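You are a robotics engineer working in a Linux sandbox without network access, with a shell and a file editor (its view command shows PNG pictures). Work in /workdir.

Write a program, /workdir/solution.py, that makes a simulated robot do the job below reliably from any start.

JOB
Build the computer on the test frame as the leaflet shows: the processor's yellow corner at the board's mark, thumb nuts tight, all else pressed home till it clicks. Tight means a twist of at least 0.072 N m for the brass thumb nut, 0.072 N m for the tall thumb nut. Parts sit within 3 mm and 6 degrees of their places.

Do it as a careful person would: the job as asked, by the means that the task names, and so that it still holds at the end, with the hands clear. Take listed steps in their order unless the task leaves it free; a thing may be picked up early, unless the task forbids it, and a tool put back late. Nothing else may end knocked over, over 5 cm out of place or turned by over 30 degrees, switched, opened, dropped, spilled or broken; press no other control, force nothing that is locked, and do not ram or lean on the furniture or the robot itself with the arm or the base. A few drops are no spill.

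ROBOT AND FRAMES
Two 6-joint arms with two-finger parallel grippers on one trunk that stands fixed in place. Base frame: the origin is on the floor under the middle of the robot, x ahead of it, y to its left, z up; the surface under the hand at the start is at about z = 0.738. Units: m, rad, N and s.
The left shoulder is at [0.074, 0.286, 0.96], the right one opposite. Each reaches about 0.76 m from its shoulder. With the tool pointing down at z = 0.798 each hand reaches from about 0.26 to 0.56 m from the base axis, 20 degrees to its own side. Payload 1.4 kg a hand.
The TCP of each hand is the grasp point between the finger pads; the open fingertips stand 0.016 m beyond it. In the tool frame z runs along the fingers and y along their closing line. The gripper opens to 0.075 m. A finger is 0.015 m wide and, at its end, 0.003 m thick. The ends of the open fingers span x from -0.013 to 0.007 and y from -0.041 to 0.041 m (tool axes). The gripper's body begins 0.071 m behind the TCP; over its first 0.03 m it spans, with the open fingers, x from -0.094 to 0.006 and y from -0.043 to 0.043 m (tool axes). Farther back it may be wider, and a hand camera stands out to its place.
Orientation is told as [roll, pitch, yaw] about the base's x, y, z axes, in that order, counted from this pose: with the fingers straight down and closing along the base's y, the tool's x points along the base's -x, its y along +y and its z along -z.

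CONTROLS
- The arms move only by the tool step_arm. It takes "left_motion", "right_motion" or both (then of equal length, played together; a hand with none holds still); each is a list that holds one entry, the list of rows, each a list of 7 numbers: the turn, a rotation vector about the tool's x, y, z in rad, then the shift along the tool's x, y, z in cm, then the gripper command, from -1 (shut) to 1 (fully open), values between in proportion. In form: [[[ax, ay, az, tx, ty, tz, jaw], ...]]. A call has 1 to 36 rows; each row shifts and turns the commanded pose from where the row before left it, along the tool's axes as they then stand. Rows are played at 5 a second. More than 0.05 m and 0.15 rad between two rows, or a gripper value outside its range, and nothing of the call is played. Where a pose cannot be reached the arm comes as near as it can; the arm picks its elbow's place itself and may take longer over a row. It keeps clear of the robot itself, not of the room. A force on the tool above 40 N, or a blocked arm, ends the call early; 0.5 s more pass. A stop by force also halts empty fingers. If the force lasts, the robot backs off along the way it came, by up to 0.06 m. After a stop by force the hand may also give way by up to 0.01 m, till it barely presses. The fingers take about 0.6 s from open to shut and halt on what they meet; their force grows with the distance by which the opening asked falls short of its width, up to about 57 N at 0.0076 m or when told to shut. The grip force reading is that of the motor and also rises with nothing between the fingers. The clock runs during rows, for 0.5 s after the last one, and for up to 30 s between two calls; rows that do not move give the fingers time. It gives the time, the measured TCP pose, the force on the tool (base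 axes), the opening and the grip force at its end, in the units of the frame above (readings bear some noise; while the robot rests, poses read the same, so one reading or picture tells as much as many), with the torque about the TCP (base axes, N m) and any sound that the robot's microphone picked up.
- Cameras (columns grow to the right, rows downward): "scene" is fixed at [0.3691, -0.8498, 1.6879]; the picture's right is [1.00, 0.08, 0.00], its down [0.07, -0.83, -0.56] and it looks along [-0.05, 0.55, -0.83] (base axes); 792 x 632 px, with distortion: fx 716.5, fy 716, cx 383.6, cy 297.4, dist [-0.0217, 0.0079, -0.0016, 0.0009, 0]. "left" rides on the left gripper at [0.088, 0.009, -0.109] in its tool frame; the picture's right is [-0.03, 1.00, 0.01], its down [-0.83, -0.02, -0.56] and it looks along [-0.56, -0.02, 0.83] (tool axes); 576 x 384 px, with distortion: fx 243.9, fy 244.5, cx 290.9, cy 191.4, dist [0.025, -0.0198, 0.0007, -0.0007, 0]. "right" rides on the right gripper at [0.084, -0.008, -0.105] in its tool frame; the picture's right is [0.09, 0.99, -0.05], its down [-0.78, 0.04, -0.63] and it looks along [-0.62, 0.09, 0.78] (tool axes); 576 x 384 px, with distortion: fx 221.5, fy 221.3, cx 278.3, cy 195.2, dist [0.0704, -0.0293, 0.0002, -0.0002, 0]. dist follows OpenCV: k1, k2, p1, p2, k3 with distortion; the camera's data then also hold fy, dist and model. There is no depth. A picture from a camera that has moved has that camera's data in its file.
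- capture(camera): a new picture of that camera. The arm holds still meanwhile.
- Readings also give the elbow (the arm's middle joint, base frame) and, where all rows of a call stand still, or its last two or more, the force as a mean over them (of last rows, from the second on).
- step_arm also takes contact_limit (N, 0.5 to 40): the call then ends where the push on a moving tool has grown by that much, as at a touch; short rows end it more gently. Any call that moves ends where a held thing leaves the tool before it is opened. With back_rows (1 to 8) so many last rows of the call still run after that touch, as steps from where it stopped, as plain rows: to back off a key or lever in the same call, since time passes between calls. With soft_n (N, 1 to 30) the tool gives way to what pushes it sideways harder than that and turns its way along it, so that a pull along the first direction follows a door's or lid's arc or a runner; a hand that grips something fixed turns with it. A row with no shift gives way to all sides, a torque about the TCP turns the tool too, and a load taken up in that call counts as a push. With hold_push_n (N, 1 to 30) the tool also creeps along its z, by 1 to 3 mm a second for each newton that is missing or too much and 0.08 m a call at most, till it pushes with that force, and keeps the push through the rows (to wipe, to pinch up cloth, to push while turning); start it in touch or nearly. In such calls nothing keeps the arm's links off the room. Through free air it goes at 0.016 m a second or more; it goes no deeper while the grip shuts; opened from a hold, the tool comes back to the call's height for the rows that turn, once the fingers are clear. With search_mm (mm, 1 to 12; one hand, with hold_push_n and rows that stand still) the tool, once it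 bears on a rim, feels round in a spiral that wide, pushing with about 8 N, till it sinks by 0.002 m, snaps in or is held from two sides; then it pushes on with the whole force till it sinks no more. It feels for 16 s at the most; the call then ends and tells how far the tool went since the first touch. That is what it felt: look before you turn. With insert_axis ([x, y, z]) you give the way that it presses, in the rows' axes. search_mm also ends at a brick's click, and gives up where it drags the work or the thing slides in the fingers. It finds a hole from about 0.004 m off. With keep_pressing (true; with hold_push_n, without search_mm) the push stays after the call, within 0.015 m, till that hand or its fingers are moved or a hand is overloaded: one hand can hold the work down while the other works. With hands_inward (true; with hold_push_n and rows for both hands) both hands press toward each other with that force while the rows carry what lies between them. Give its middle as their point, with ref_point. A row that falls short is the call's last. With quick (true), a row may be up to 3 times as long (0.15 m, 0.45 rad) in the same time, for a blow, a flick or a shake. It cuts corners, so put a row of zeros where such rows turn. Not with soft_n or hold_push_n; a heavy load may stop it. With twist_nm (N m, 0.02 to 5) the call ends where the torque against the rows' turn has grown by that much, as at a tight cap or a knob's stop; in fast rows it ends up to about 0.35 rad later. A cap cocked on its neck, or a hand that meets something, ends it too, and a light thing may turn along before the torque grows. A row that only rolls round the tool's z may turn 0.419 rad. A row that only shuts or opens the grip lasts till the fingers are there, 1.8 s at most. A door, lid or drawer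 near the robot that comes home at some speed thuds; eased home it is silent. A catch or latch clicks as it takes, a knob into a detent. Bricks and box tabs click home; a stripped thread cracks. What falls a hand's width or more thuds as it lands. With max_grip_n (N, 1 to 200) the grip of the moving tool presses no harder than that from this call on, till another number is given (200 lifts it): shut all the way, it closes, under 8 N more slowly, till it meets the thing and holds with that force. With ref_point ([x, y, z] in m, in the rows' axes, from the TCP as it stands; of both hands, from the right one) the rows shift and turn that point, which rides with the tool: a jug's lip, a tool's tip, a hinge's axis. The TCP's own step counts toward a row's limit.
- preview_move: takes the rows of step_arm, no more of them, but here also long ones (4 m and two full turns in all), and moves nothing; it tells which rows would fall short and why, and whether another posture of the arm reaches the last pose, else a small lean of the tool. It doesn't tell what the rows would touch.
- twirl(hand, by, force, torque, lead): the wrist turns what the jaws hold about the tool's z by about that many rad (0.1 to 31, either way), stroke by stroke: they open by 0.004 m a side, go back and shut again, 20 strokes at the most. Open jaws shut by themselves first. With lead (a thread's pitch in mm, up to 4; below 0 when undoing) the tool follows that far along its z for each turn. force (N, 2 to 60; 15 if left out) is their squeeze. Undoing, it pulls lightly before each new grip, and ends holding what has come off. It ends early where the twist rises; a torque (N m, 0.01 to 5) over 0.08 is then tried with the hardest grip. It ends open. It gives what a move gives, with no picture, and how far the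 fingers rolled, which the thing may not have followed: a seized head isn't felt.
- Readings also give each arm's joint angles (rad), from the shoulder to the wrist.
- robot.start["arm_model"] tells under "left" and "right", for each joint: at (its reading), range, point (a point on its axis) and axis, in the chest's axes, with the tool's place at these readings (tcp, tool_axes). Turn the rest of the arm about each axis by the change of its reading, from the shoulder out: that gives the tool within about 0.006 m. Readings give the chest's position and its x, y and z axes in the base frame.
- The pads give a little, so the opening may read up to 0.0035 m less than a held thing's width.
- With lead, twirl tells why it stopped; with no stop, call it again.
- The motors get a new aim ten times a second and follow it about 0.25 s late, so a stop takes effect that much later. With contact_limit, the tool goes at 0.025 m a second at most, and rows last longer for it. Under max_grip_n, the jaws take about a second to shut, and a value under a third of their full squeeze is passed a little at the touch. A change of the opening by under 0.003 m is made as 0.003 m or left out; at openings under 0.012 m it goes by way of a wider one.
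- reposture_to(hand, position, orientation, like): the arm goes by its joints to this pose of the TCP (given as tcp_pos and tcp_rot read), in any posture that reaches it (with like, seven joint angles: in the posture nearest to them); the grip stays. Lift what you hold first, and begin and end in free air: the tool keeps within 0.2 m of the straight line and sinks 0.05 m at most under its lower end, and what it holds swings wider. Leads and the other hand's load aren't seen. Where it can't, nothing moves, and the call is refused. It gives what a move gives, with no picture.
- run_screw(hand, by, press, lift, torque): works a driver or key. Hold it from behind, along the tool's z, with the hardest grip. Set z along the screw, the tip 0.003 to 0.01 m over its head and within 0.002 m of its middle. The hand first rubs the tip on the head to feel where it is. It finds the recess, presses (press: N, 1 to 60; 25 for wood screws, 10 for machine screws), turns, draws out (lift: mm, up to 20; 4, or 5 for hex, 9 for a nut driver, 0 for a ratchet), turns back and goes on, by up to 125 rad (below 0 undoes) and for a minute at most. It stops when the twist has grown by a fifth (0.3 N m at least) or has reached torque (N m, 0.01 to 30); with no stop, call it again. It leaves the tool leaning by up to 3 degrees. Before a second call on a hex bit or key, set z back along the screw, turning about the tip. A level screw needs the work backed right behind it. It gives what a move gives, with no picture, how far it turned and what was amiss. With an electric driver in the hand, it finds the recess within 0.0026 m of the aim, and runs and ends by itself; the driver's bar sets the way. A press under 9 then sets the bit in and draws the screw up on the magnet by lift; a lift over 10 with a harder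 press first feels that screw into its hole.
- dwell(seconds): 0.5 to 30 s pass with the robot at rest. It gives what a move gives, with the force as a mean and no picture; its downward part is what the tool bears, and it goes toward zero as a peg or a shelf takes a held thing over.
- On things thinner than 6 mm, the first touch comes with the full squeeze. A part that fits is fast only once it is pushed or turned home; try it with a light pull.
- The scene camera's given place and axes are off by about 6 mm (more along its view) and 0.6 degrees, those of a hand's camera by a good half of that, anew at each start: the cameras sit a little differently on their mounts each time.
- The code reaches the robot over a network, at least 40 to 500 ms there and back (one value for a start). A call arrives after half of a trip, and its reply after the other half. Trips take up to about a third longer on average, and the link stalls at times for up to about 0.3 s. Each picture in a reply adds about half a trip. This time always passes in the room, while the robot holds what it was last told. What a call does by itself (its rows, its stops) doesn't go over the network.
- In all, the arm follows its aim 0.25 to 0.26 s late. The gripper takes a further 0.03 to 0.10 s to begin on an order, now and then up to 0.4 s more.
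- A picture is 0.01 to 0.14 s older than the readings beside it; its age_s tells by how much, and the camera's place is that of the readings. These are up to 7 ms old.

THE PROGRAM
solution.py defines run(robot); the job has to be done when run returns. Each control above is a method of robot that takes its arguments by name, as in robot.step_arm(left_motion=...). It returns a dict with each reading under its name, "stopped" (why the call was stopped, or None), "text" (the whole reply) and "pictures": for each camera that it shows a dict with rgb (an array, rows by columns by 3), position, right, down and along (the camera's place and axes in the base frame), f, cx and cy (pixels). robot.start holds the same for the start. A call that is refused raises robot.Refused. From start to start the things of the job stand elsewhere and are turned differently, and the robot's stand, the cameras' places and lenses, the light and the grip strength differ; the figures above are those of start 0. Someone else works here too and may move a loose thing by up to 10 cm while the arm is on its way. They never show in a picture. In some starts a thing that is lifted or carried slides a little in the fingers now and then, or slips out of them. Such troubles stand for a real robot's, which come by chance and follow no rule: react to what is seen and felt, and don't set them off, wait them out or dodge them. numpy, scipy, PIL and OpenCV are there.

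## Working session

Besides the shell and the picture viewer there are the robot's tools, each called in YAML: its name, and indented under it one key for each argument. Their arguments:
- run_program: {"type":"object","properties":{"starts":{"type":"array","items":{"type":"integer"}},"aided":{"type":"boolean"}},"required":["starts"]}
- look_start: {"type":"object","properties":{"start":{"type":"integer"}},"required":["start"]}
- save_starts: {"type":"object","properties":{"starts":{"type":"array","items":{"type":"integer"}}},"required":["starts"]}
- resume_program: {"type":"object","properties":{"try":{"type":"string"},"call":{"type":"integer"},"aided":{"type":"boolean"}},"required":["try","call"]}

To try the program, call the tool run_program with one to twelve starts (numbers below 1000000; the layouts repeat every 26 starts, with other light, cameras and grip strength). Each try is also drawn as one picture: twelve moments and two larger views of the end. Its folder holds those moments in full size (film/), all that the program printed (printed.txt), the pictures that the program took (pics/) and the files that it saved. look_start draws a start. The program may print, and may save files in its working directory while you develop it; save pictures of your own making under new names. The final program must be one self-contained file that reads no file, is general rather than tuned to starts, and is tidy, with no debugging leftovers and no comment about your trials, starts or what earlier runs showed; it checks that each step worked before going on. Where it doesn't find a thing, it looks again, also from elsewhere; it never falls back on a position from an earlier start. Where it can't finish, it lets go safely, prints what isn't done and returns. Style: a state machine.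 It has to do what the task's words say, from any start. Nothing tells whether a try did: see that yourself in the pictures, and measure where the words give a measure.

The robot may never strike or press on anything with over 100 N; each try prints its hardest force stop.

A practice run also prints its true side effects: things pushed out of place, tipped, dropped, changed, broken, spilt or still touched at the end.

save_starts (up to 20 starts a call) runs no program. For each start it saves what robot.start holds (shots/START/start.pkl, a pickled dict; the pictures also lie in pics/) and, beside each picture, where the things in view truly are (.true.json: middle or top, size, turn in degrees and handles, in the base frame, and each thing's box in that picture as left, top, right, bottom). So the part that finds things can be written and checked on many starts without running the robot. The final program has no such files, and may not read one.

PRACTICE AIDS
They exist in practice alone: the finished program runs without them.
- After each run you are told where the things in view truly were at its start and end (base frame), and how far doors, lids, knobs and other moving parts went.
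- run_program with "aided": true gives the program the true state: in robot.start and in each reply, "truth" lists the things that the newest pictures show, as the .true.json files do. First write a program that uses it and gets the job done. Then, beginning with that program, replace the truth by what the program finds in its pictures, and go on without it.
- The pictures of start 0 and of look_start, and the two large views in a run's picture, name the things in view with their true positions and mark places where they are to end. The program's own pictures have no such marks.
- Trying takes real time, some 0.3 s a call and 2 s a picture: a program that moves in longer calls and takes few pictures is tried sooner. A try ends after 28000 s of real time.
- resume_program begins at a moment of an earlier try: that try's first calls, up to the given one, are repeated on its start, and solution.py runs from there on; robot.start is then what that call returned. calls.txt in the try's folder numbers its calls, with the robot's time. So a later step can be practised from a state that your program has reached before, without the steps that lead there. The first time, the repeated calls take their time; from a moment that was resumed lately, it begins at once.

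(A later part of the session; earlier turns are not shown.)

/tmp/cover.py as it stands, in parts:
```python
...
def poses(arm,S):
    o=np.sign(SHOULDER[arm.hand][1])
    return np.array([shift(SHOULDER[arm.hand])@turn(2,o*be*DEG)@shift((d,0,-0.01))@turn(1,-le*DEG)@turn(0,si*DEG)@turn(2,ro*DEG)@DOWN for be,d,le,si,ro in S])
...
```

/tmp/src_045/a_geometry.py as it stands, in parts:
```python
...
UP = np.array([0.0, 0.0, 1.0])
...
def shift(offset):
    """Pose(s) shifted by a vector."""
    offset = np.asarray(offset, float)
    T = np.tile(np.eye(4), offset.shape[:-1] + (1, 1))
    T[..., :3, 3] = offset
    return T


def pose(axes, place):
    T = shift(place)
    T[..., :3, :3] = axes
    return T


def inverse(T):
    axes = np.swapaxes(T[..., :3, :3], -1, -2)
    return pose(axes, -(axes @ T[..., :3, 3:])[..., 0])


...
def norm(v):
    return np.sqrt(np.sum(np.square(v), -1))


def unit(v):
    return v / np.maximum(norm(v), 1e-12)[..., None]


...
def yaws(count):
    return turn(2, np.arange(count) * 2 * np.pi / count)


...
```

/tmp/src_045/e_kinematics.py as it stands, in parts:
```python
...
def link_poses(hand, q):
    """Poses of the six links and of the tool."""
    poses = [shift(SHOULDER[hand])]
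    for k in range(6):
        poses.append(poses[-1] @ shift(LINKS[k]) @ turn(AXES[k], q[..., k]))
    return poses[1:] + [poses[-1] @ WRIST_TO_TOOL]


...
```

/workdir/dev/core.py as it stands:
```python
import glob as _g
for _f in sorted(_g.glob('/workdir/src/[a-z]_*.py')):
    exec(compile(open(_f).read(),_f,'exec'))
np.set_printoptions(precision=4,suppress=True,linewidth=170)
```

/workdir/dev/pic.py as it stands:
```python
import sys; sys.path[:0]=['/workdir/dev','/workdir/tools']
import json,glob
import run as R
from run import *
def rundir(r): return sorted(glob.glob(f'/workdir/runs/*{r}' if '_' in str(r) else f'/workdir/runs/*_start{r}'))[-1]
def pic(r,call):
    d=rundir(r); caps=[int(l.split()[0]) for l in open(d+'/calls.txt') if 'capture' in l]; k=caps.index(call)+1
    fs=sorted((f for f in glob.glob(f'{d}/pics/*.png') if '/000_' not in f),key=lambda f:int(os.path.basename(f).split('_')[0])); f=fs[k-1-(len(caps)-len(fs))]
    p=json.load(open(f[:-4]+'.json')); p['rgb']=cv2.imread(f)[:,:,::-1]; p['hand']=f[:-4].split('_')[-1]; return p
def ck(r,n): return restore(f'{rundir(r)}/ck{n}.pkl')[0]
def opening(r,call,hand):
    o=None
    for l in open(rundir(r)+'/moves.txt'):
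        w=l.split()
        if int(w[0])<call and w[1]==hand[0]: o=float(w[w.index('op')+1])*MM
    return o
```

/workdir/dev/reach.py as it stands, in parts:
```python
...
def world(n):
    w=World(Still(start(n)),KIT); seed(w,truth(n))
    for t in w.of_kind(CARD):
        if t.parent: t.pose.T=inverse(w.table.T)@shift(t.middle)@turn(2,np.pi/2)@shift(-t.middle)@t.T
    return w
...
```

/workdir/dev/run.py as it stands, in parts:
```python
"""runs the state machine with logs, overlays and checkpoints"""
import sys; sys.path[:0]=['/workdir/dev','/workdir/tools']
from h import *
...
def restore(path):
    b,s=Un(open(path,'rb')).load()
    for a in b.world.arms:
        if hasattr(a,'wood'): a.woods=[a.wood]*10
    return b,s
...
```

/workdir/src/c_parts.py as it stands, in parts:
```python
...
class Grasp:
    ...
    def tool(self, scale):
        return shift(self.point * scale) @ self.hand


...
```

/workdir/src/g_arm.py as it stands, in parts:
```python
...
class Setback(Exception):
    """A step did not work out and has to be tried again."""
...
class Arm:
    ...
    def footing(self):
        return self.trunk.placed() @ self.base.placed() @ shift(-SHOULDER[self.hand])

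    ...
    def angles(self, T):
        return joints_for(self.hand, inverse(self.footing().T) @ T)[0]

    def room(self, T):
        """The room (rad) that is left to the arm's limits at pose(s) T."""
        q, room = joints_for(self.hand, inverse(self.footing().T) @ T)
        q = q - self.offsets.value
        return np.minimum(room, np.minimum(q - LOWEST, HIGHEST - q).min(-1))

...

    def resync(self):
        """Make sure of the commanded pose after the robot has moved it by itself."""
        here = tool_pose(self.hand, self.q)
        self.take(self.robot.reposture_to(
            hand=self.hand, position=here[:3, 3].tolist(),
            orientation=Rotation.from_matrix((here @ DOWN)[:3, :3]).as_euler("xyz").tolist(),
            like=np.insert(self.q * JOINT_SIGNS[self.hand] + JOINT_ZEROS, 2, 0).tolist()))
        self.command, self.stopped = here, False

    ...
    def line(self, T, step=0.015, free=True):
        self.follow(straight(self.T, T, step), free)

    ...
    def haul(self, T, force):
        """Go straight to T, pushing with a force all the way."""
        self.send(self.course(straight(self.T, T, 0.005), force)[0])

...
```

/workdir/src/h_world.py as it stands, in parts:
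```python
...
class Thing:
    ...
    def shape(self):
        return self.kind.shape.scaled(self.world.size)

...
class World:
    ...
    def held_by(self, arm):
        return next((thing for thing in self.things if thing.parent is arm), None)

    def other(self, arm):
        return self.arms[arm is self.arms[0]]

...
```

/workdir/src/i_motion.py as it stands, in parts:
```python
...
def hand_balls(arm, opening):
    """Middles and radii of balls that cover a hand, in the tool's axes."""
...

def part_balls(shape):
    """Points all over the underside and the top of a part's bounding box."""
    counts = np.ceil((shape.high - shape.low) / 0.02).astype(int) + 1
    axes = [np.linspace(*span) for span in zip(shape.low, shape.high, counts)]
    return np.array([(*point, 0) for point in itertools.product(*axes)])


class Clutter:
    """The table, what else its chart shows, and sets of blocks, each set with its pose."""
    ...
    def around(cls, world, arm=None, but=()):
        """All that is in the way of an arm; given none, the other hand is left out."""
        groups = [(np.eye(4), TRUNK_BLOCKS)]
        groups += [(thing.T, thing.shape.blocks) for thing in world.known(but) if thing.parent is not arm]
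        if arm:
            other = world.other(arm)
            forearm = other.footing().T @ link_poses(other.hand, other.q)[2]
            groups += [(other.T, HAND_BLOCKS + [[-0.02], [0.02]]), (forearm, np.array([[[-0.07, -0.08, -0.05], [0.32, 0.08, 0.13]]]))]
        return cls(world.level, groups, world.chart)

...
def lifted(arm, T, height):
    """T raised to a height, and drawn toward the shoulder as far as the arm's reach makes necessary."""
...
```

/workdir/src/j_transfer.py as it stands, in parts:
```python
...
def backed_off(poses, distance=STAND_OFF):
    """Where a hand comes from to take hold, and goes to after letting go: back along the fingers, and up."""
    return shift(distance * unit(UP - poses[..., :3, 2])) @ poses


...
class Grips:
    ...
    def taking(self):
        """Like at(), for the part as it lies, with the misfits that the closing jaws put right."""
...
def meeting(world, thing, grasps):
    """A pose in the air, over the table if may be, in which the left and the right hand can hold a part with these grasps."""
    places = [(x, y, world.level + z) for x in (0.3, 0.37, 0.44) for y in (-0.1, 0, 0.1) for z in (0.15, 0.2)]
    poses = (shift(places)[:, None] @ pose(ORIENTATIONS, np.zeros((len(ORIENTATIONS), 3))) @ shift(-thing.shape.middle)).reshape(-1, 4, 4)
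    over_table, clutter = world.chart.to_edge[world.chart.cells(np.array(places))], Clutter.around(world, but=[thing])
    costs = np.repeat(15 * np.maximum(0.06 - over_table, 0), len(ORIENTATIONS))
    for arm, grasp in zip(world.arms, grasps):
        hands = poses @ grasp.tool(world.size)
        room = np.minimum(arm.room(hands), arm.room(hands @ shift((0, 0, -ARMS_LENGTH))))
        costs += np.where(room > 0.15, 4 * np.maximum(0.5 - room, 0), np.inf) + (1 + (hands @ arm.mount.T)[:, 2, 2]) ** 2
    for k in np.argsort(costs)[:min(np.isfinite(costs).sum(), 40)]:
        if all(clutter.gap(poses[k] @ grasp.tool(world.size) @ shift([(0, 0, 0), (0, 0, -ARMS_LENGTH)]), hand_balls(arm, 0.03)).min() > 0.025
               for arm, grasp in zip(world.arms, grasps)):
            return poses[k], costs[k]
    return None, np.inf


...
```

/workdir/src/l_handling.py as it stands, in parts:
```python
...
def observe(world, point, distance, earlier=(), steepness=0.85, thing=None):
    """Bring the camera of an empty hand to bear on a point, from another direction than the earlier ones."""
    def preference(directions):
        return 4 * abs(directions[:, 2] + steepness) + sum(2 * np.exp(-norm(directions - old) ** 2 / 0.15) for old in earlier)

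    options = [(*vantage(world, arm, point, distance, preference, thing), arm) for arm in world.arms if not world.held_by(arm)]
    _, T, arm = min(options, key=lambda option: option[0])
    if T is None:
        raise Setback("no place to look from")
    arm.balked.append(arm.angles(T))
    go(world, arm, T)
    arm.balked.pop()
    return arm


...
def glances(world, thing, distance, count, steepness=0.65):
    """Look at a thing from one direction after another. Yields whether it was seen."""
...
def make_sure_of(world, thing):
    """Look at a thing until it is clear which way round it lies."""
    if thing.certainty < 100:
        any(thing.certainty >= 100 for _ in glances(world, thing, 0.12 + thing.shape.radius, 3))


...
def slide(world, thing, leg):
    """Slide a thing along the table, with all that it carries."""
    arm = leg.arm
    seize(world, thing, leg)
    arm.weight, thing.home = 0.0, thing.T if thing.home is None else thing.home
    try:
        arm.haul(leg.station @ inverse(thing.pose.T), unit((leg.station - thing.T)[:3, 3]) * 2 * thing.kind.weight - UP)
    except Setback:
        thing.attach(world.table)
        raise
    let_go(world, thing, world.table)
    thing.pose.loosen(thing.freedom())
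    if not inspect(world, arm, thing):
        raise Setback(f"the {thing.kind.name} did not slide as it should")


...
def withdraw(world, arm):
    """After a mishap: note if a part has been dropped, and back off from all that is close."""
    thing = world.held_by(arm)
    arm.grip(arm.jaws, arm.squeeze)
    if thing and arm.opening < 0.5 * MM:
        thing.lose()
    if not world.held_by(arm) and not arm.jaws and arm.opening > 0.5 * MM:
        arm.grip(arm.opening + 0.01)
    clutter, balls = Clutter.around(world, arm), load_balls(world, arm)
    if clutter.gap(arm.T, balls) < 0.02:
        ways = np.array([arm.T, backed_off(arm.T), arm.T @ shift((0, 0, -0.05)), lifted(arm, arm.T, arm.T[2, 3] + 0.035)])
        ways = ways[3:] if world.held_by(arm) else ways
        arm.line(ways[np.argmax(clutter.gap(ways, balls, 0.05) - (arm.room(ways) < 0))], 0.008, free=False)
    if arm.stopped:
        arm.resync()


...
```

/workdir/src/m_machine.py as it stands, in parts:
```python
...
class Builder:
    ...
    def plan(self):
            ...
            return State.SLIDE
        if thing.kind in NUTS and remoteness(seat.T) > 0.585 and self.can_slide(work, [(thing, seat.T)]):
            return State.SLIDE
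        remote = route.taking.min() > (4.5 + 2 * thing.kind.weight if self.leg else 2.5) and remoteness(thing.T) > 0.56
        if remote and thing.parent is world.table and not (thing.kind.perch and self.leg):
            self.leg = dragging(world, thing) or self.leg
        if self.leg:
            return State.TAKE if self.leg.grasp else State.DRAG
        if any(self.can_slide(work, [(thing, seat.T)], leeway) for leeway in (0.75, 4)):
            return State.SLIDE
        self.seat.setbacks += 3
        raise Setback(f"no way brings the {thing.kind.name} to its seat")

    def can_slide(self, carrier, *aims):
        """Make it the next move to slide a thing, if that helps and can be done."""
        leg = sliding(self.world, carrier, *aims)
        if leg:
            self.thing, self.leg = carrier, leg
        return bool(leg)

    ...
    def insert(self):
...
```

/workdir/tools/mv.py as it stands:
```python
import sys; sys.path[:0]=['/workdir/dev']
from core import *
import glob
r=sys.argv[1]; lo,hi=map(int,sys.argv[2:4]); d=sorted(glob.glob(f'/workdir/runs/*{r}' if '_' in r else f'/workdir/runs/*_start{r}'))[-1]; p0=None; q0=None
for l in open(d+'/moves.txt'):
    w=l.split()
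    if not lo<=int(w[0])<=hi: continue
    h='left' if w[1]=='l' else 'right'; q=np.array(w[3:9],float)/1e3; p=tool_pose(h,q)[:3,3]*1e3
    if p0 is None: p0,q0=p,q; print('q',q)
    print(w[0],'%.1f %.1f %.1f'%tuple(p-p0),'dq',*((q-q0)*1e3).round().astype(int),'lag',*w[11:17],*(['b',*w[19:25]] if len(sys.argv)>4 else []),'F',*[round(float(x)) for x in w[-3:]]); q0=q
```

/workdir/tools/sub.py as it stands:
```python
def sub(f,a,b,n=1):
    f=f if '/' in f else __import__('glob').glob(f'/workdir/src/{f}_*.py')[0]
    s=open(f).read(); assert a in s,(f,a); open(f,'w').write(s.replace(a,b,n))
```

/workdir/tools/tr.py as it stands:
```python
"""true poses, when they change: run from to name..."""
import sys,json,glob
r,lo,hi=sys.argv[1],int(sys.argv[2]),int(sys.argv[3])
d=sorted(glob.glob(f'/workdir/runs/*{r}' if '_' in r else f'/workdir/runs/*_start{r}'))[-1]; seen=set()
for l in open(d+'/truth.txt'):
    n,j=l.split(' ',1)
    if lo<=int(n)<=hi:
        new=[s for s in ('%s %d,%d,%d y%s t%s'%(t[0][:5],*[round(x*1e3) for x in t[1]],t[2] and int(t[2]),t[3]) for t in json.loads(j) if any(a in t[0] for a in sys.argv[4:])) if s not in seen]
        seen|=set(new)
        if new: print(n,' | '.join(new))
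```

```bash
cd /workdir && cat src/e_kinematics.py | sed -n 1,63p; grep -n "weight" src/c_parts.py | cut -c1-200; cat > /tmp/a.py <<'E'
import sys; sys.path[:0]=['/workdir/dev']
from pic import *
import re
for d in sorted(glob.glob('/workdir/runs/05[6-9]_start*')+glob.glob('/workdir/runs/060_start*')):
    L=[l.split() for l in open(d+'/printed.txt') if l.startswith('@')]
    for a,b_ in zip(L,L[1:]):
        if a[3]=='HAND_OVER' and b_[3]=='PLAN':
            n=int(b_[0][1:])
            try: b=restore(f'{d}/ck{n}.pkl')[0]
            except Exception as e: print(d,n,'fail',str(e)[:40]); continue
            w=b.world; out=[]
            for arm in w.arms:
                G=Clutter.around(w,arm).groups[-2:]
                out+=[round(float(Clutter(-9,[g]).gap(arm.T,hand_balls(arm,0.03),0.3))*1e3) for g in G]
            P=[np.linspace((arm.footing().T@link_poses(arm.hand,arm.q)[2])[:3,3],(arm.footing().T@link_poses(arm.hand,arm.q)[3])[:3,3],10) for arm in w.arms]
            print(d[-12:],n,a[4],'holder',[arm.hand for arm in w.arms if w.held_by(arm)],out,'fore-fore',round(norm(P[0][:,None]-P[1]).min()*1e3))
E
python3 /tmp/a.py
```

```text
# ---------------------------------------------------------------------------------------------
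# Arm kinematics
# ---------------------------------------------------------------------------------------------

SHOULDER = {"left": np.array([0.06, 0.3, 0.96]), "right": np.array([0.06, -0.3, 0.96])}
LINKS = [(0, 0, 0), (0.02, 0, 0), (0, 0, 0.264), (0.245, 0, 0.06), (0, 0, -0.074), (0, 0, 0)]
AXES = [2, 1, 1, 1, 0, 2]
DOWN = turn(1, np.pi)
WRIST_TO_TOOL = shift((-0.044, 0, -0.1663)) @ DOWN
LOWEST = np.array([-2.58, -1.536, -1.536, -3.107, -1.536, -2.059])
HIGHEST = np.array([2.58, 2.059, 1.483, -0.035, 1.536, 2.059])
STIFFNESS = np.array([80.0, 80.0, 80.0, 10.0, 10.0, 10.0])
LINK_MASSES = [(1, 1.47, (0, 0, 0.13)), (2, 0.98, (0.12, 0, 0.055)), (3, 0.47, (0, 0, -0.05)),
               (4, 0.4, (0, 0, 0)), (5, 0.75, (0, 0, -0.07))]


def link_poses(hand, q):
    """Poses of the six links and of the tool."""
    poses = [shift(SHOULDER[hand])]
    for k in range(6):
        poses.append(poses[-1] @ shift(LINKS[k]) @ turn(AXES[k], q[..., k]))
    return poses[1:] + [poses[-1] @ WRIST_TO_TOOL]


def tool_pose(hand, q):
    return link_poses(hand, q)[-1]


def joints_for(hand, T):
    """Joint angles for tool pose(s), and the room (rad) left to the nearest limit."""
    wrist = T @ inverse(WRIST_TO_TOOL)
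    x, y, z = np.moveaxis(wrist[..., :3, 3] - SHOULDER[hand], -1, 0)
    swing = np.arctan2(y, x)
    M = turn(2, -swing) @ wrist
    pitch = np.arctan2(M[..., 0, 2], M[..., 2, 2])
    out, up = np.hypot(x, y) - 0.02 + 0.074 * np.sin(pitch), z + 0.074 * np.cos(pitch)
    upper, fore = 0.264, np.hypot(0.245, 0.06)
    cosine = (out ** 2 + up ** 2 - upper ** 2 - fore ** 2) / (2 * upper * fore)
    bend = np.arccos(np.clip(cosine, -1, 1))
    lift = np.arctan2(out, up) - np.arctan2(fore * np.sin(bend), upper + fore * np.cos(bend))
    elbow = bend - np.arctan2(0.245, 0.06)
    q = np.stack([swing, lift, elbow, pitch - lift - elbow, np.arcsin(np.clip(-M[..., 1, 2], -1, 1)),
                  np.arctan2(M[..., 1, 0], M[..., 1, 1])], -1)
    return q, np.minimum(np.minimum(q - LOWEST, HIGHEST - q).min(-1), 0.65 * (0.989 - cosine))


def jacobian(hand, q):
    """Twist of the tool, in its own axes, for a turn of each joint."""
    poses = link_poses(hand, q)
    return np.stack([adjoint(inverse(poses[6]) @ poses[k])[:, AXES[k]] for k in range(6)], 1)


def gravity_torques(hand, q):
    poses = link_poses(hand, q)
    torques = np.zeros(6)
    for link, mass, middle in LINK_MASSES:
        place = poses[link][:3] @ (*middle, 1)
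        for k in range(1, link + 1):
            lever, axis = place - poses[k][:3, 3], poses[k][:3, AXES[k]]
            torques[k] += 9.81 * mass * (lever[0] * axis[1] - lever[1] * axis[0])
    return torques
170:    handed: whether it is thin and may pass from hand to hand. weight: in N, where it makes an arm sag.
175:                 perch=0.0, wobble=0.5, squeeze=30, mouth=0.0, clicks=True, handed=False, weight=0.0, deck=0.0):
180:        self.clicks, self.handed, self.weight, self.deck = clicks, handed, weight, deck * MM
195:             lookalikes=yaws(4)[1:], wobble=0.05, squeeze=57, weight=2.6, deck=13.2)
200:             wobble=0.05, squeeze=57, mouth=10.3, clicks=False, weight=2.6, deck=3)
211:            turns=2, squeeze=40, mouth=10.8, clicks=False, weight=1.0)
056_start319 585 network holder ['right'] [10, 144, 31, 149] fore-fore 406
056_start322 388 memory holder ['right'] [43, 185, 48, 175] fore-fore 457
056_start322 405 memory holder ['left'] [47, 197, 59, 133] fore-fore 392
056_start322 481 memory holder ['right'] [54, 189, 62, 189] fore-fore 448
056_start322 502 memory holder ['left'] [73, 154, 72, 133] fore-fore 435
056_start322 607 network holder ['left'] [6, 134, 6, 150] fore-fore 375
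056_start324 401 memory holder ['left'] [13, 146, 10, 140] fore-fore 428
056_start324 418 memory holder ['right'] [91, 220, 88, 215] fore-fore 474
056_start324 437 memory holder ['left'] [108, 223, 73, 193] fore-fore 485
056_start324 867 memory holder ['right'] [43, 141, 51, 165] fore-fore 389
056_start324 888 memory holder ['left'] [54, 154, 22, 155] fore-fore 393
056_start324 1032 memory holder ['left'] [64, 212, 56, 191] fore-fore 461
056_start324 1049 memory holder ['right'] [19, 91, 21, 119] fore-fore 380
056_start324 1134 network holder ['left'] [25, 148, 11, 176] fore-fore 355
056_start325 522 memory holder ['left'] [30, 167, 32, 126] fore-fore 371
056_start325 595 memory holder ['left'] [18, 133, 17, 117] fore-fore 352
056_start325 702 network holder ['left'] [13, 150, 11, 97] fore-fore 367
059_start327 476 memory holder ['left'] [33, 115, 29, 87] fore-fore 356
059_start327 590 memory holder ['left'] [27, 122, 26, 97] fore-fore 355
059_start327 652 boot holder ['left'] [10, 126, 1, 116] fore-fore 306
059_start327 735 network holder ['right'] [12, 93, 13, 204] fore-fore 354
059_start328 614 network holder ['left'] [28, 138, 12, 156] fore-fore 397
059_start329 377 memory holder ['left'] [47, 128, 40, 101] fore-fore 332
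059_start329 511 boot holder ['left'] [29, 154, 10, 164] fore-fore 421
059_start329 799 boot holder ['right'] [50, 158, 56, 165] fore-fore 420
059_start329 878 network holder ['left'] [16, 112, 24, 77] fore-fore 197
059_start330 574 network holder ['left'] [11, 123, 10, 121] fore-fore 355
059_start333 507 memory holder ['left'] [19, 156, 13, 110] fore-fore 335
059_start333 528 memory holder ['right'] [28, 175, 61, 200] fore-fore 438
059_start333 615 network holder ['left'] [4, 123, -5, 118] fore-fore 345
060_start336 1591 memory holder ['left'] [35, 172, 30, 126] fore-fore 368
060_start336 1658 memory holder ['left'] [31, 118, 26, 86] fore-fore 353
060_start336 1709 boot holder ['left'] [19, 140, 5, 103] fore-fore 340
060_start336 1763 network holder ['left'] [3, 124, 0, 101] fore-fore 336
060_start339 1571 memory holder ['left'] [53, 220, 46, 156] fore-fore 436
060_start339 1589 memory holder ['right'] [101, 250, 110, 252] fore-fore 503
060_start339 1609 memory holder ['left'] [66, 205, 61, 143] fore-fore 441
060_start339 1670 memory holder ['left'] [64, 220, 56, 167] fore-fore 452
060_start339 1693 memory holder ['right'] [102, 250, 112, 251] fore-fore 506
060_start339 1714 memory holder ['left'] [54, 184, 65, 132] fore-fore 431
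060_start339 1843 network holder ['left'] [33, 193, 5, 110] fore-fore 415
060_start347 2134 memory holder ['left'] [35, 113, 28, 96] fore-fore 350
060_start347 2268 network holder ['right'] [0, 11, -4, 116] fore-fore 197
```

```bash
cd /workdir && cat > /tmp/e.py <<'E'
import sys; sys.path.insert(0,'/workdir/tools')
from sub import sub
sub('i','''            other = world.other(arm)
            forearm = other.footing().T @ link_poses(other.hand, other.q)[2]
            groups += [(other.T, HAND_BLOCKS + [[-0.02], [0.02]]), (forearm, np.array([[[-0.07, -0.08, -0.05], [0.32, 0.08, 0.13]]]))]
''','''            other = world.other(arm)
            groups += [(other.T, HAND_BLOCKS + [[-0.02], [0.02]]), forearm(other, other.T)]
''')
sub('i','''def part_balls(shape):''','''def forearm(arm, T):
    """The pose of an arm's forearm when its hand is at T, and a block that covers it."""
    return arm.footing().T @ link_poses(arm.hand, arm.angles(T))[2], np.array([[[-0.07, -0.08, -0.05], [0.32, 0.08, 0.13]]])


def part_balls(shape):''')
sub('j','''        if all(clutter.gap(poses[k] @ grasp.tool(world.size) @ shift([(0, 0, 0), (0, 0, -ARMS_LENGTH)]), hand_balls(arm, 0.03)).min() > 0.025
               for arm, grasp in zip(world.arms, grasps)):
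            return poses[k], costs[k]
''','''        left, right = (poses[k] @ grasp.tool(world.size) for grasp in grasps)
        if clear(world.arms[0], left, right) and clear(world.arms[1], right, left):
            return poses[k], costs[k]
''')
sub('j','''with these grasps."""
    places = [''','''with these grasps."""
    def clear(arm, hand, other_hand):
        way, balls = hand @ shift([(0, 0, 0), (0, 0, -ARMS_LENGTH)]), hand_balls(arm, 0.03)
        other_arm = Clutter(-np.inf, [forearm(world.other(arm), other_hand)])
        return clutter.gap(way, balls).min() > 0.025 and other_arm.gap(way, balls, 0.07).min() > 0.06

    places = [''')
sub('l','''        ways = np.array([arm.T, backed_off(arm.T), arm.T @ shift((0, 0, -0.05)), lifted(arm, arm.T, arm.T[2, 3] + 0.035)])
        ways = ways[3:] if world.held_by(arm) else ways
        arm.line(ways[np.argmax(clutter.gap(ways, balls, 0.05) - (arm.room(ways) < 0))], 0.008, free=False)
''','''        ways = [] if world.held_by(arm) else [arm.T, backed_off(arm.T), arm.T @ shift((0, 0, -0.05))]
        ways += list(shift(0.04 * yaws(8)[:, :3, 0]) @ arm.T) if arm.T[2, 3] > world.level + 0.11 else []
        ways = np.array([*ways, lifted(arm, arm.T, arm.T[2, 3] + 0.035)])
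        barred = (arm.room(ways) < 0) + sum(norm(arm.angles(ways) - q) < 0.03 for q in arm.balked)
        if not barred.all():
            way = ways[np.argmax(clutter.gap(ways, balls, 0.05) - barred)]
            with arm.venturing(way):
                arm.line(way, 0.008, free=False)
''')
sub('l','''    arm.balked.append(arm.angles(T))
    go(world, arm, T)
    arm.balked.pop()
''','''    with arm.venturing(T):
        go(world, arm, T)
''')
sub('g','''    def resync(self):''','''    @contextlib.contextmanager
    def venturing(self, T):
        """Remember a pose as one to avoid if the move to it fails."""
        self.balked.append(self.angles(T))
        yield
        self.balked.pop()

    def resync(self):''')
sub('l','''    if thing.certainty < 100:
        any(thing.certainty >= 100 for _ in glances(world, thing, 0.12 + thing.shape.radius, 3))
''','''    looks = glances(world, thing, 0.12 + thing.shape.radius, 3)
    seen = [next(looks) for _ in range(3) if thing.certainty < 100]
    if False in seen and True not in seen:
        raise Setback(f"the {thing.kind.name} is not where it was thought to be")
''')
sub('l','''        arm.haul(leg.station @ inverse(thing.pose.T), unit((leg.station - thing.T)[:3, 3]) * 2 * thing.kind.weight - UP)
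''','''        for pull in (2, 3.5, 5):
            arm.haul(leg.station @ inverse(thing.pose.T), unit((leg.station - thing.T)[:3, 3]) * pull * thing.kind.weight - UP)
            if norm((leg.station - thing.T)[:2, 3]) < 0.005:
                break
''')
sub('m','''        if any(self.can_slide(work, [(thing, seat.T)], leeway) for leeway in (0.75, 4)):''','''        if route.taking.min() < np.inf and any(self.can_slide(work, [(thing, seat.T)], leeway) for leeway in (0.75, 4)):''')
E
python3 /tmp/e.py; head -14 src/a_geometry.py; python3 tools/tr.py 060_start334 1820 1990 test | head; python3 tools/mv.py 060_start334 1868 1880 | cut -c1-200
```

```text
import collections
import copy
import enum
import functools
import itertools

import cv2
import numpy as np
from scipy.spatial.transform import Rotation

# ---------------------------------------------------------------------------------------------
# Poses
# ---------------------------------------------------------------------------------------------

1820 test  527,160,761 y-109 t0
1905 test  528,160,761 y-108 t0
1937 test  543,162,761 y-109 t0Traceback (most recent call last):
  File "/workdir/tools/mv.py", line 2, in <module>
    from core import *
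  File "/workdir/dev/core.py", line 3, in <module>
    exec(compile(open(_f).read(),_f,'exec'))
    ~~~~^^^^^^^^^^^^^^^^^^^^^^^^^^^^^^^^^^^^
  File "/workdir/src/g_arm.py", line 26, in <module>
    class Arm:
    ...<220 lines>...
            self.send([self.q + self.lead()])
  File "/workdir/src/g_arm.py", line 174, in Arm
    @contextlib.contextmanager
     ^^^^^^^^^^
NameError: name 'contextlib' is not defined. Did you forget to import 'contextlib'?
```

```bash
cd /workdir && sed -i 's/^import copy$/import contextlib\nimport copy/' src/a_geometry.py && python3 tools/mv.py 060_start334 1868 1880 | cut -c1-200; cat src/h_world.py
```

```text
q [-0.564  0.933 -0.229 -0.695  0.31  -1.265]
1869 0.0 0.0 0.0 dq 0 0 0 0 0 0 lag 2 22 12 14 -7 9 F -5 3 3
1870 0.7 -1.5 0.4 dq -2 9 -19 16 0 1 lag 4 22 8 3 -8 9 F 1 0 2
1871 1.7 -0.3 2.0 dq 3 -12 16 -18 2 6 lag 5 -16 17 -4 -9 2 F 4 -3 -1
1872 0.4 -0.2 -0.4 dq -1 14 -16 20 -2 -9 lag 3 22 9 1 -8 -4 F -8 5 3
1873 1.6 -1.2 1.0 dq -1 -2 -2 -2 2 2 lag 3 3 16 -8 3 -1 F 4 -4 0
1874 -0.6 -0.2 0.4 dq -1 0 4 5 1 1 lag 4 4 12 -13 2 -3 F 4 -3 2
1876 -0.1 -2.5 0.3 dq -4 19 -35 32 0 -3 lag -7 19 -33 -128 -18 -55 F -11 8 4
1877 -1.6 -0.6 0.1 dq 2 4 -6 15 0 3 lag 0 -2 20 -24 6 -2 F -2 2 2
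1878 -1.0 -1.3 0.2 dq -1 1 -2 -2 1 2 lag 1 -2 21 -22 5 -4 F 0 0 2
1879 -4.8 -5.9 33.0 dq -13 -50 -44 105 0 16 lag -3 -22 -9 7 -9 5 F 0 1 -3


# ---------------------------------------------------------------------------------------------
# What is known of the things on the table, kept up to date from the hands' pictures
# ---------------------------------------------------------------------------------------------

class Thing:
    """A part whose pose is kept against its parent: the table, an arm or another thing. No parent: not found."""

    def __init__(self, world, kind):
        self.world, self.kind = world, kind
        self.parent, self.grasp, self.hint, self.home, self.seated = None, None, None, None, False
        self.pose = UnknownPose(world.belief, np.eye(4), 0.0)
        self.evidence, self.looks, self.failures = np.zeros(len(kind.lookalikes)), 0, collections.Counter()
        self.wobble = kind.wobble

    def placed(self):
        return self.parent.placed() @ self.pose.placed()

    @property
    def T(self):
        return self.parent.T @ self.pose.T

    @property
    def found(self):
        return self.parent.found if isinstance(self.parent, Thing) else self.parent is not None

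    @property
    def shape(self):
        return self.kind.shape.scaled(self.world.size)

    @property
    def middle(self):
        return apply(self.T, self.shape.middle[None])[0]

    @property
    def lookalikes(self):
        return pose(self.kind.lookalikes[:, :3, :3], self.kind.lookalikes[:, :3, 3] * self.world.size)

    @property
    def certainty(self):
        """How strong the evidence is that the part lies this way round."""
        return -self.evidence[1:].max(initial=-np.inf)

    def chain(self):
        """The things that carry this one, the lowest first, and then this one."""
        return [*(self.parent.chain() if isinstance(self.parent, Thing) else ()), self]

    def riders(self):
        return [thing for thing in self.world.things if thing.parent is self]

    def attach(self, parent, placed=None, covariance=0.0, seated=False):
        self.pose.assign(parent.placed().inverse() @ (placed or self.placed()), covariance)
        self.parent, self.seated = parent, seated

    def lose(self):
        """Forget the pose, but for a hint of where to look."""
        for rider in self.riders() if self.kind is TRAY else ():
            rider.lose()
        self.hint, self.parent = self.T, None

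    def relabel(self, turned):
        """Give the part other axes of its own, without moving it."""
        self.pose.assign(self.pose.placed() @ turned, 0.0)
        for rider in self.riders():
            rider.pose.assign(self.world.belief.certain(inverse(turned)) @ rider.pose.placed(), 0.0)

    def play(self, axes, degrees, millimetres):
        return play(self.T, axes, degrees, millimetres)

    def freedom(self):
        """How the part may have moved unnoticed: sliding between the fingers, or on what it lies on."""
        if isinstance(self.parent, Arm):
            give = 0.4 if self.kind is MEMORY else 1.5
            return self.play(self.parent.T @ shift((0, 0, 0.01)), (give, 8, give), (3, 0.4, 3))
        if self.seated:
            return self.play(shift(self.middle), 0.01, (0.15, 0.15, 0.01))
        tilt = 1.5 if isinstance(self.parent, Thing) else self.wobble
        return self.play(shift(self.middle), (tilt, tilt, 5), (4, 4, min(tilt, 1)))


def range_doubt(T, middle):
    """Covariance of what a camera tells poorly of a small, far thing at a pose: its distance and its slant."""
    ray = middle - inverse(T)[:3, 3]
    along, A = np.outer(unit(ray), unit(ray)), adjoint(shift(middle)) * (ray @ ray)
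    return A @ np.block([[0.8 ** 2 * (np.eye(3) - along), 0 * along], [0 * along, 0.06 ** 2 * along]]) @ A.T


class World:
    def __init__(self, robot, kinds):
        self.belief = Belief()
        trunk = UnknownPose(self.belief, shift((0, 0, 0.9)), spread((0.7, 1, 0), 0))
        self.arms = [Arm(robot, hand, self.belief, trunk) for hand in SHOULDER]
        self.scale = Unknown(self.belief, [0.97], 0.04)
        self.table = UnknownPose(self.belief, shift((0, 0, 0.74)), spread(0, (0, 0, 8)))
        self.things = [Thing(self, kind) for kind in kinds]
        self.chart = None

    @property
    def size(self):
        return self.scale.value[0]

    @property
    def level(self):
        return self.table.T[2, 3]

    def sized(self, place):
        """A shift given in mm at full size."""
        offset = np.array(place) * MM
        return Placed(shift(offset * self.size), np.outer(np.r_[0, 0, 0, offset], self.scale.J))

    def known(self, but=()):
        return [thing for thing in self.things if thing.found and thing not in but]

    def of_kind(self, *kinds):
        return [thing for thing in self.things if thing.kind in kinds]

    def held_by(self, arm):
        return next((thing for thing in self.things if thing.parent is arm), None)

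    def other(self, arm):
        return self.arms[arm is self.arms[0]]

    def bodies(self, view, but=()):
        """Shapes and poses, in the camera's axes, of all that may show in a view."""
        eye = inverse(view.arm.T @ view.arm.mount.T)
        hands = [(shape, eye @ arm.T) for arm, shape in view.hands]
        return [*hands, (SHOULDER_BAR, eye), *[(thing.shape, eye @ thing.T) for thing in self.known(but)]]

    def look(self, arm):
        """A new picture, with the arms as they stand now."""
        view = View(arm.capture(), arm.tint, np.median(arm.woods, 0))
        arm.woods.append(view.wood)
        view.hands = [(copy.copy(one), Shape(finger_solids(one.opening) + palm_solids(one.opening))) for one in (arm, self.other(arm))]
        view.arm = view.hands[0][0]
        return view

    def seen_from(self, view, placed):
        """A pose in the camera's axes. A kit that is larger than believed looks nearer."""
        seen = view.arm.camera().inverse() @ placed
        seen.J[3:] -= np.outer(seen.T[:3, 3] @ seen.T[:3, :3] / self.size, self.scale.J)
        return seen

    def reading(self, seen, fit):
        """A fit as a measurement for the filter."""
        damping = np.linalg.inv(self.belief.covariance(seen.J) + spread(2, 3)) * 0.1
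        miss = to_twist(inverse(seen.T) @ fit.pose) + np.linalg.solve(fit.information + damping, fit.gradient)
        return seen.J, miss, fit.information / 4

    def learn(self, J, miss, information):
        self.belief.update(J, miss, information / max(1, self.belief.surprise(J, miss, information) / 14) ** 2)

    def see_fingers(self, view):
        """The fingers in a picture tell where the camera sits on the hand."""
        seen = view.arm.mount.placed().inverse()
        fit = Fit(view, Shape(finger_solids(view.arm.opening)), seen.T, self.belief.covariance(seen.J) + spread(0.3, 1),
                  [(Shape(palm_solids(view.arm.opening)), seen.T)], (12, 6, 3, 2))
        self.last = fit, 0, 0  #DBG
        if fit.quality > 0.55:
            J, miss, information = self.reading(seen, fit)
            self.learn(J, miss, blunted(information, play(np.eye(4), shift((0, 0, 0.012)), 1.2, 0.4)))

    def tell_apart(self, view, thing, fit, doubt, others):
        """Add to the evidence on which way round a thing lies, and return the fit for the likeliest way."""
        fits = [fit] + [Fit(view, thing.shape, fit.pose @ turned, doubt, others, (5, 3, 2)) for turned in thing.lookalikes[1:]]
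        thing.evidence += lookalike_evidence(view, thing.shape, [one.pose for one in fits], others)
        thing.evidence += [one.quality * min(fit.length, 150) for one in fits]
        best = thing.evidence.argmax()
        thing.relabel(thing.lookalikes[best])
        thing.evidence = np.roll(thing.evidence, -best) - thing.evidence[best]
        return fits[best]

    def track(self, view, thing):
        """Refine a thing's pose. True: it is there; False: it is not; None: the view does not show its place."""
        held, freedom = isinstance(thing.parent, Arm), thing.freedom()
        seen, shape, others = self.seen_from(view, thing.placed()), thing.shape, self.bodies(view, [thing])
        doubt = 2 * self.belief.covariance(seen.J) + spread(0.3, 0.5)
        fit = search(view, shape, seen.T, doubt, others)
        if fit.length < 15:
            return None
        if fit.quality < 0.55 or self.belief.surprise(*self.reading(seen, fit)) > 12:
            moved = search(view, shape, fit.pose, doubt + freedom, others)
            fit = moved if moved.quality > fit.quality + (0.1 if held else 0.02) else fit
        self.last = fit, self.belief.surprise(*self.reading(seen, fit)), self.reading(seen, fit)[1]  #DBG
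        if fit.quality + (0.4 * max(colour_match(view, shape, fit.pose, others), 0) if thing.kind in NUTS else 0) < 0.4:
            return False
        if not held and thing.certainty < 400:
            fit = self.tell_apart(view, thing, fit, doubt + 0.1 * freedom, others)
        J, miss, information = self.reading(self.seen_from(view, thing.placed()), fit)
        if held and view.arm.hand != thing.parent.hand:
            information = blunted(information, range_doubt(fit.pose, shape.middle))
        for share in (0.03, 0.2, 1, 4):
            if fit.quality > 0.5 and self.belief.surprise(J, miss, information) > 14:
                thing.pose.loosen(share * freedom)
                thing.looks = 0
        thing.looks = thing.looks + 1 if held else 1
        self.learn(J, miss, information / thing.looks ** 2)
        return True
```

```bash
cd /workdir && cat tools/pk.py | head -30; python3 tools/pk.py 060_start336 brass 117 260 | cut -c1-170
```

```text
"""pecks of an insertion: estimate beside the truth. run name from to"""
import sys,re,json,glob,numpy as np
r,name,lo,hi=sys.argv[1],sys.argv[2],int(sys.argv[3]),int(sys.argv[4])
d=sorted(glob.glob(f'/workdir/runs/*{r}' if '_' in r else f'/workdir/runs/*_start{r}'))[-1]
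T={int(l.split(' ',1)[0]):json.loads(l.split(' ',1)[1]) for l in open(d+'/truth.txt')}; n=0
for l in open(d+'/printed.txt'):
    s=l.strip()
    if s.startswith('#'): n=int(s[1:].split()[0])
    if s.startswith('peck') and lo<=n<=hi:
        v=[float(x) for x in re.findall(r'-?\d+\.?\d*',s)][2:]; out=''
        b=[t for t in T[n] if t[0]=='mainboard']; m=[t for t in T[n] if name in t[0]]
        if b and m:
            b=b[0]; m=min(m,key=lambda t:np.hypot(*np.subtract(t[1],b[1])[:2])-8*t[1][2]); a=np.radians(b[2]); p=np.subtract(m[1],b[1])*1e3
            out='true %.0f %.0f %.0f y%d t%d'%(p[0]*np.cos(a)+p[1]*np.sin(a),p[1]*np.cos(a)-p[0]*np.sin(a),p[2],(m[2]-b[2]+90)%180-90,m[3])
        print(n,'est rot %.1f %.1f %.1f'%tuple(np.degrees(v[:3])/1e3),'pos',*v[3:],out)
125 est rot -0.1 -0.1 -0.1 pos 0.8 1.0 6.8 true 72 -73 5 y-37 t5
128 est rot 0.1 0.1 -0.0 pos -0.5 -1.0 6.9 true 74 -71 5 y-37 t5
131 est rot 0.3 -0.4 -0.1 pos 0.9 1.0 6.9 true 72 -73 5 y-37 t5
134 est rot 0.2 -0.1 0.0 pos -0.3 -0.0 6.9 true 73 -72 5 y-37 t5
137 est rot 0.9 -0.9 -0.2 pos 1.4 1.2 6.6 true 71 -73 5 y-37 t4
140 est rot -0.1 0.2 -0.1 pos -1.8 -2.4 7.1 true 75 -70 5 y-37 t6
143 est rot 0.7 -0.9 0.0 pos 1.7 2.4 6.6 true 71 -74 5 y-37 t4
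146 est rot 0.1 0.3 -0.2 pos -1.6 -1.3 7.0 true 75 -71 5 y-37 t6
149 est rot 0.3 -0.9 0.0 pos 0.7 -0.5 6.8 true 73 -71 5 y-37 t5
152 est rot 0.1 -0.3 -0.1 pos 0.1 1.3 6.7 true 72 -74 5 y-37 t5
155 est rot 0.3 -0.8 -0.1 pos 0.7 0.7 6.7 true 72 -73 5 y-37 t5
158 est rot 0.2 -1.1 -0.1 pos 0.7 -0.6 6.7 true 73 -71 5 y-37 t5
161 est rot 0.4 -0.1 -0.1 pos -0.6 1.8 6.6 true 74 -74 5 y-37 t6
164 est rot 0.1 -1.1 -0.1 pos 0.1 -2.6 6.8 true 74 -70 5 y-37 t5
167 est rot -0.0 -0.4 -0.1 pos -0.4 1.1 6.9 true 73 -73 5 y-37 t5
170 est rot 0.3 -1.0 0.2 pos 0.7 0.8 6.6 true 72 -73 5 y-37 t5
173 est rot 0.2 -1.6 -0.1 pos 0.8 -1.0 6.6 true 73 -71 5 y-37 t4
177 est rot -0.2 -0.3 -0.0 pos -1.1 0.4 6.8 true 73 -73 5 y-37 t5
181 est rot 0.1 -1.4 0.1 pos -0.1 -1.0 6.6 true 74 -71 5 y-37 t4
184 est rot -0.1 -0.1 -0.2 pos -0.4 -0.3 6.5 true 73 -72 5 y-37 t6
187 est rot -0.3 -0.9 0.2 pos 0.5 -0.9 6.8 true 73 -71 5 y-37 t5
190 est rot -0.1 -1.3 -0.1 pos 1.0 -1.4 6.9 true 73 -70 5 y-37 t5
193 est rot 0.1 -0.6 0.0 pos 0.8 3.8 6.4 true 71 -76 5 y-37 t5
197 est rot -0.5 -0.1 0.0 pos -2.3 -3.6 6.9 true 76 -70 5 y-37 t6
201 est rot -0.6 0.2 0.0 pos 1.8 -0.4 0.8 true 71 -72 -1 y-37 t6
```

```bash
cd /workdir && cat > tools/pecks.py <<'E'
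"""peck counts per insertion, by kind. args: run prefixes"""
import sys,glob,collections
for p in sys.argv[1:]:
  for d in sorted(glob.glob(f'/workdir/runs/{p}_start*')):
    out=collections.defaultdict(list); cur=None
    for l in open(d+'/printed.txt'):
        w=l.split()
        if l.startswith('@'):
            cur=None
            if w[3]=='INSERT': cur=''.join(x[:3] for x in w[4:6] if x.isalpha()); out[cur].append(0)
        elif w and w[0]=='peck' and cur: out[cur][-1]+=1
    if out: print(d[14:],' '.join(k+':'+','.join(map(str,v)) for k,v in out.items()))
E
python3 tools/pecks.py '04*' '05*' '060' | grep brathu | sed -E 's/ (mai|pro|sto|hea|coo|fan|boo|net|mem)[a-z]*:[0-9,]*//g' | tail -24; python3 tools/pk.py 060_start347 brass 143 240 | cut -c1-100 | awk 'NR<5||NR>16'; python3 tools/pk.py 060_start347 brass 542 630 | cut -c1-100| awk 'NR<5||NR>14';  python3 tools/pk.py 060_start339 brass 630 700 | cut -c1-100| awk 'NR<5||NR>10'
```

```text
045_start16 brathu:24,1,1,1,3,2 talthu:1,3
045_start6 brathu:2,1,0,0,5
048_start260 brathu:2,6,4,1 talthu:9,3
048_start261 brathu:4,7
048_start263 brathu:1
048_start265 brathu:14
051_start264 brathu:9,1,1,1 talthu:2,6
053_start264 brathu:8,8,1,2 talthu:4,6
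053_start265 brathu:12,17,1,2 talthu:12,1
053_start280 brathu:6,3,2,10 talthu:16,1
053_start289 brathu:12,1
060_start334 brathu:8,1,4,4 talthu:1,4
060_start336 brathu:25,4,5,2,4 talthu:12,1
060_start339 brathu:5,1,1,13 talthu:1,1
060_start347 brathu:20,1,18,3 talthu:2,8
151 est rot 0.5 0.2 -0.2 pos 0.1 2.7 8.3 true 73 76 5 y-38 t7
154 est rot -0.1 0.5 0.2 pos -0.6 -3.3 8.0 true 79 78 5 y-37 t7
160 est rot -0.0 0.2 -0.1 pos 0.3 0.7 8.8 true 75 77 5 y-37 t7
164 est rot 0.0 0.6 0.2 pos -0.6 -0.9 8.9 true 77 78 5 y-37 t7
216 est rot -0.0 0.7 -0.0 pos -0.8 0.7 10.2 true 75 76 5 y-38 t7
220 est rot 0.5 0.2 -0.0 pos 0.3 -0.4 10.4 true 76 78 5 y-38 t8
224 est rot 0.3 -0.2 0.0 pos 1.5 0.8 10.5 true 74 78 5 y-38 t8
229 est rot -0.0 1.3 0.1 pos -2.1 -0.2 3.8 true 76 75 -1 y-38 t6
550 est rot -0.3 -0.6 -0.1 pos 2.4 -2.0 10.0 true -80 50 5 y-82 t3
553 est rot 0.1 -0.1 0.2 pos -0.7 1.0 9.8 true -76 51 5 y-82 t2
558 est rot -0.5 -0.2 -0.5 pos 0.3 -3.0 9.9 true -80 52 5 y-83 t2
562 est rot 0.0 -0.7 0.1 pos 0.9 0.6 9.8 true -77 51 5 y-82 t3
611 est rot -0.4 -1.1 0.1 pos 4.9 1.2 9.9 true -76 50 5 y-81 t2
615 est rot -1.2 0.4 0.2 pos -0.3 1.4 9.7 true -75 55 5 y-81 t0
619 est rot -0.9 0.2 0.1 pos 2.5 -0.7 9.8 true -77 53 5 y-82 t0
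624 est rot -1.4 0.5 -0.2 pos -1.6 -0.7 3.2 true -76 56 -2 y-82 t0
637 est rot 0.4 0.0 -0.0 pos 0.5 0.2 9.0 true 73 73 5 y-19 t4
641 est rot 0.1 -0.1 -0.1 pos -0.6 0.3 8.7 true 73 74 5 y-19 t4
647 est rot -0.4 -0.5 -0.2 pos 0.0 -1.5 9.0 true 71 72 5 y-19 t4
651 est rot 0.3 -0.3 0.1 pos -0.5 1.8 8.9 true 73 74 5 y-19 t4
681 est rot 0.0 -0.0 -0.2 pos -0.6 -0.7 9.1 true 72 73 5 y-20 t4
685 est rot 0.3 0.1 -0.0 pos -1.6 2.6 9.3 true 74 76 6 y-20 t4
690 est rot -0.2 -0.5 0.1 pos 1.0 -0.2 3.0 true 74 72 -1 y-20 t0
```

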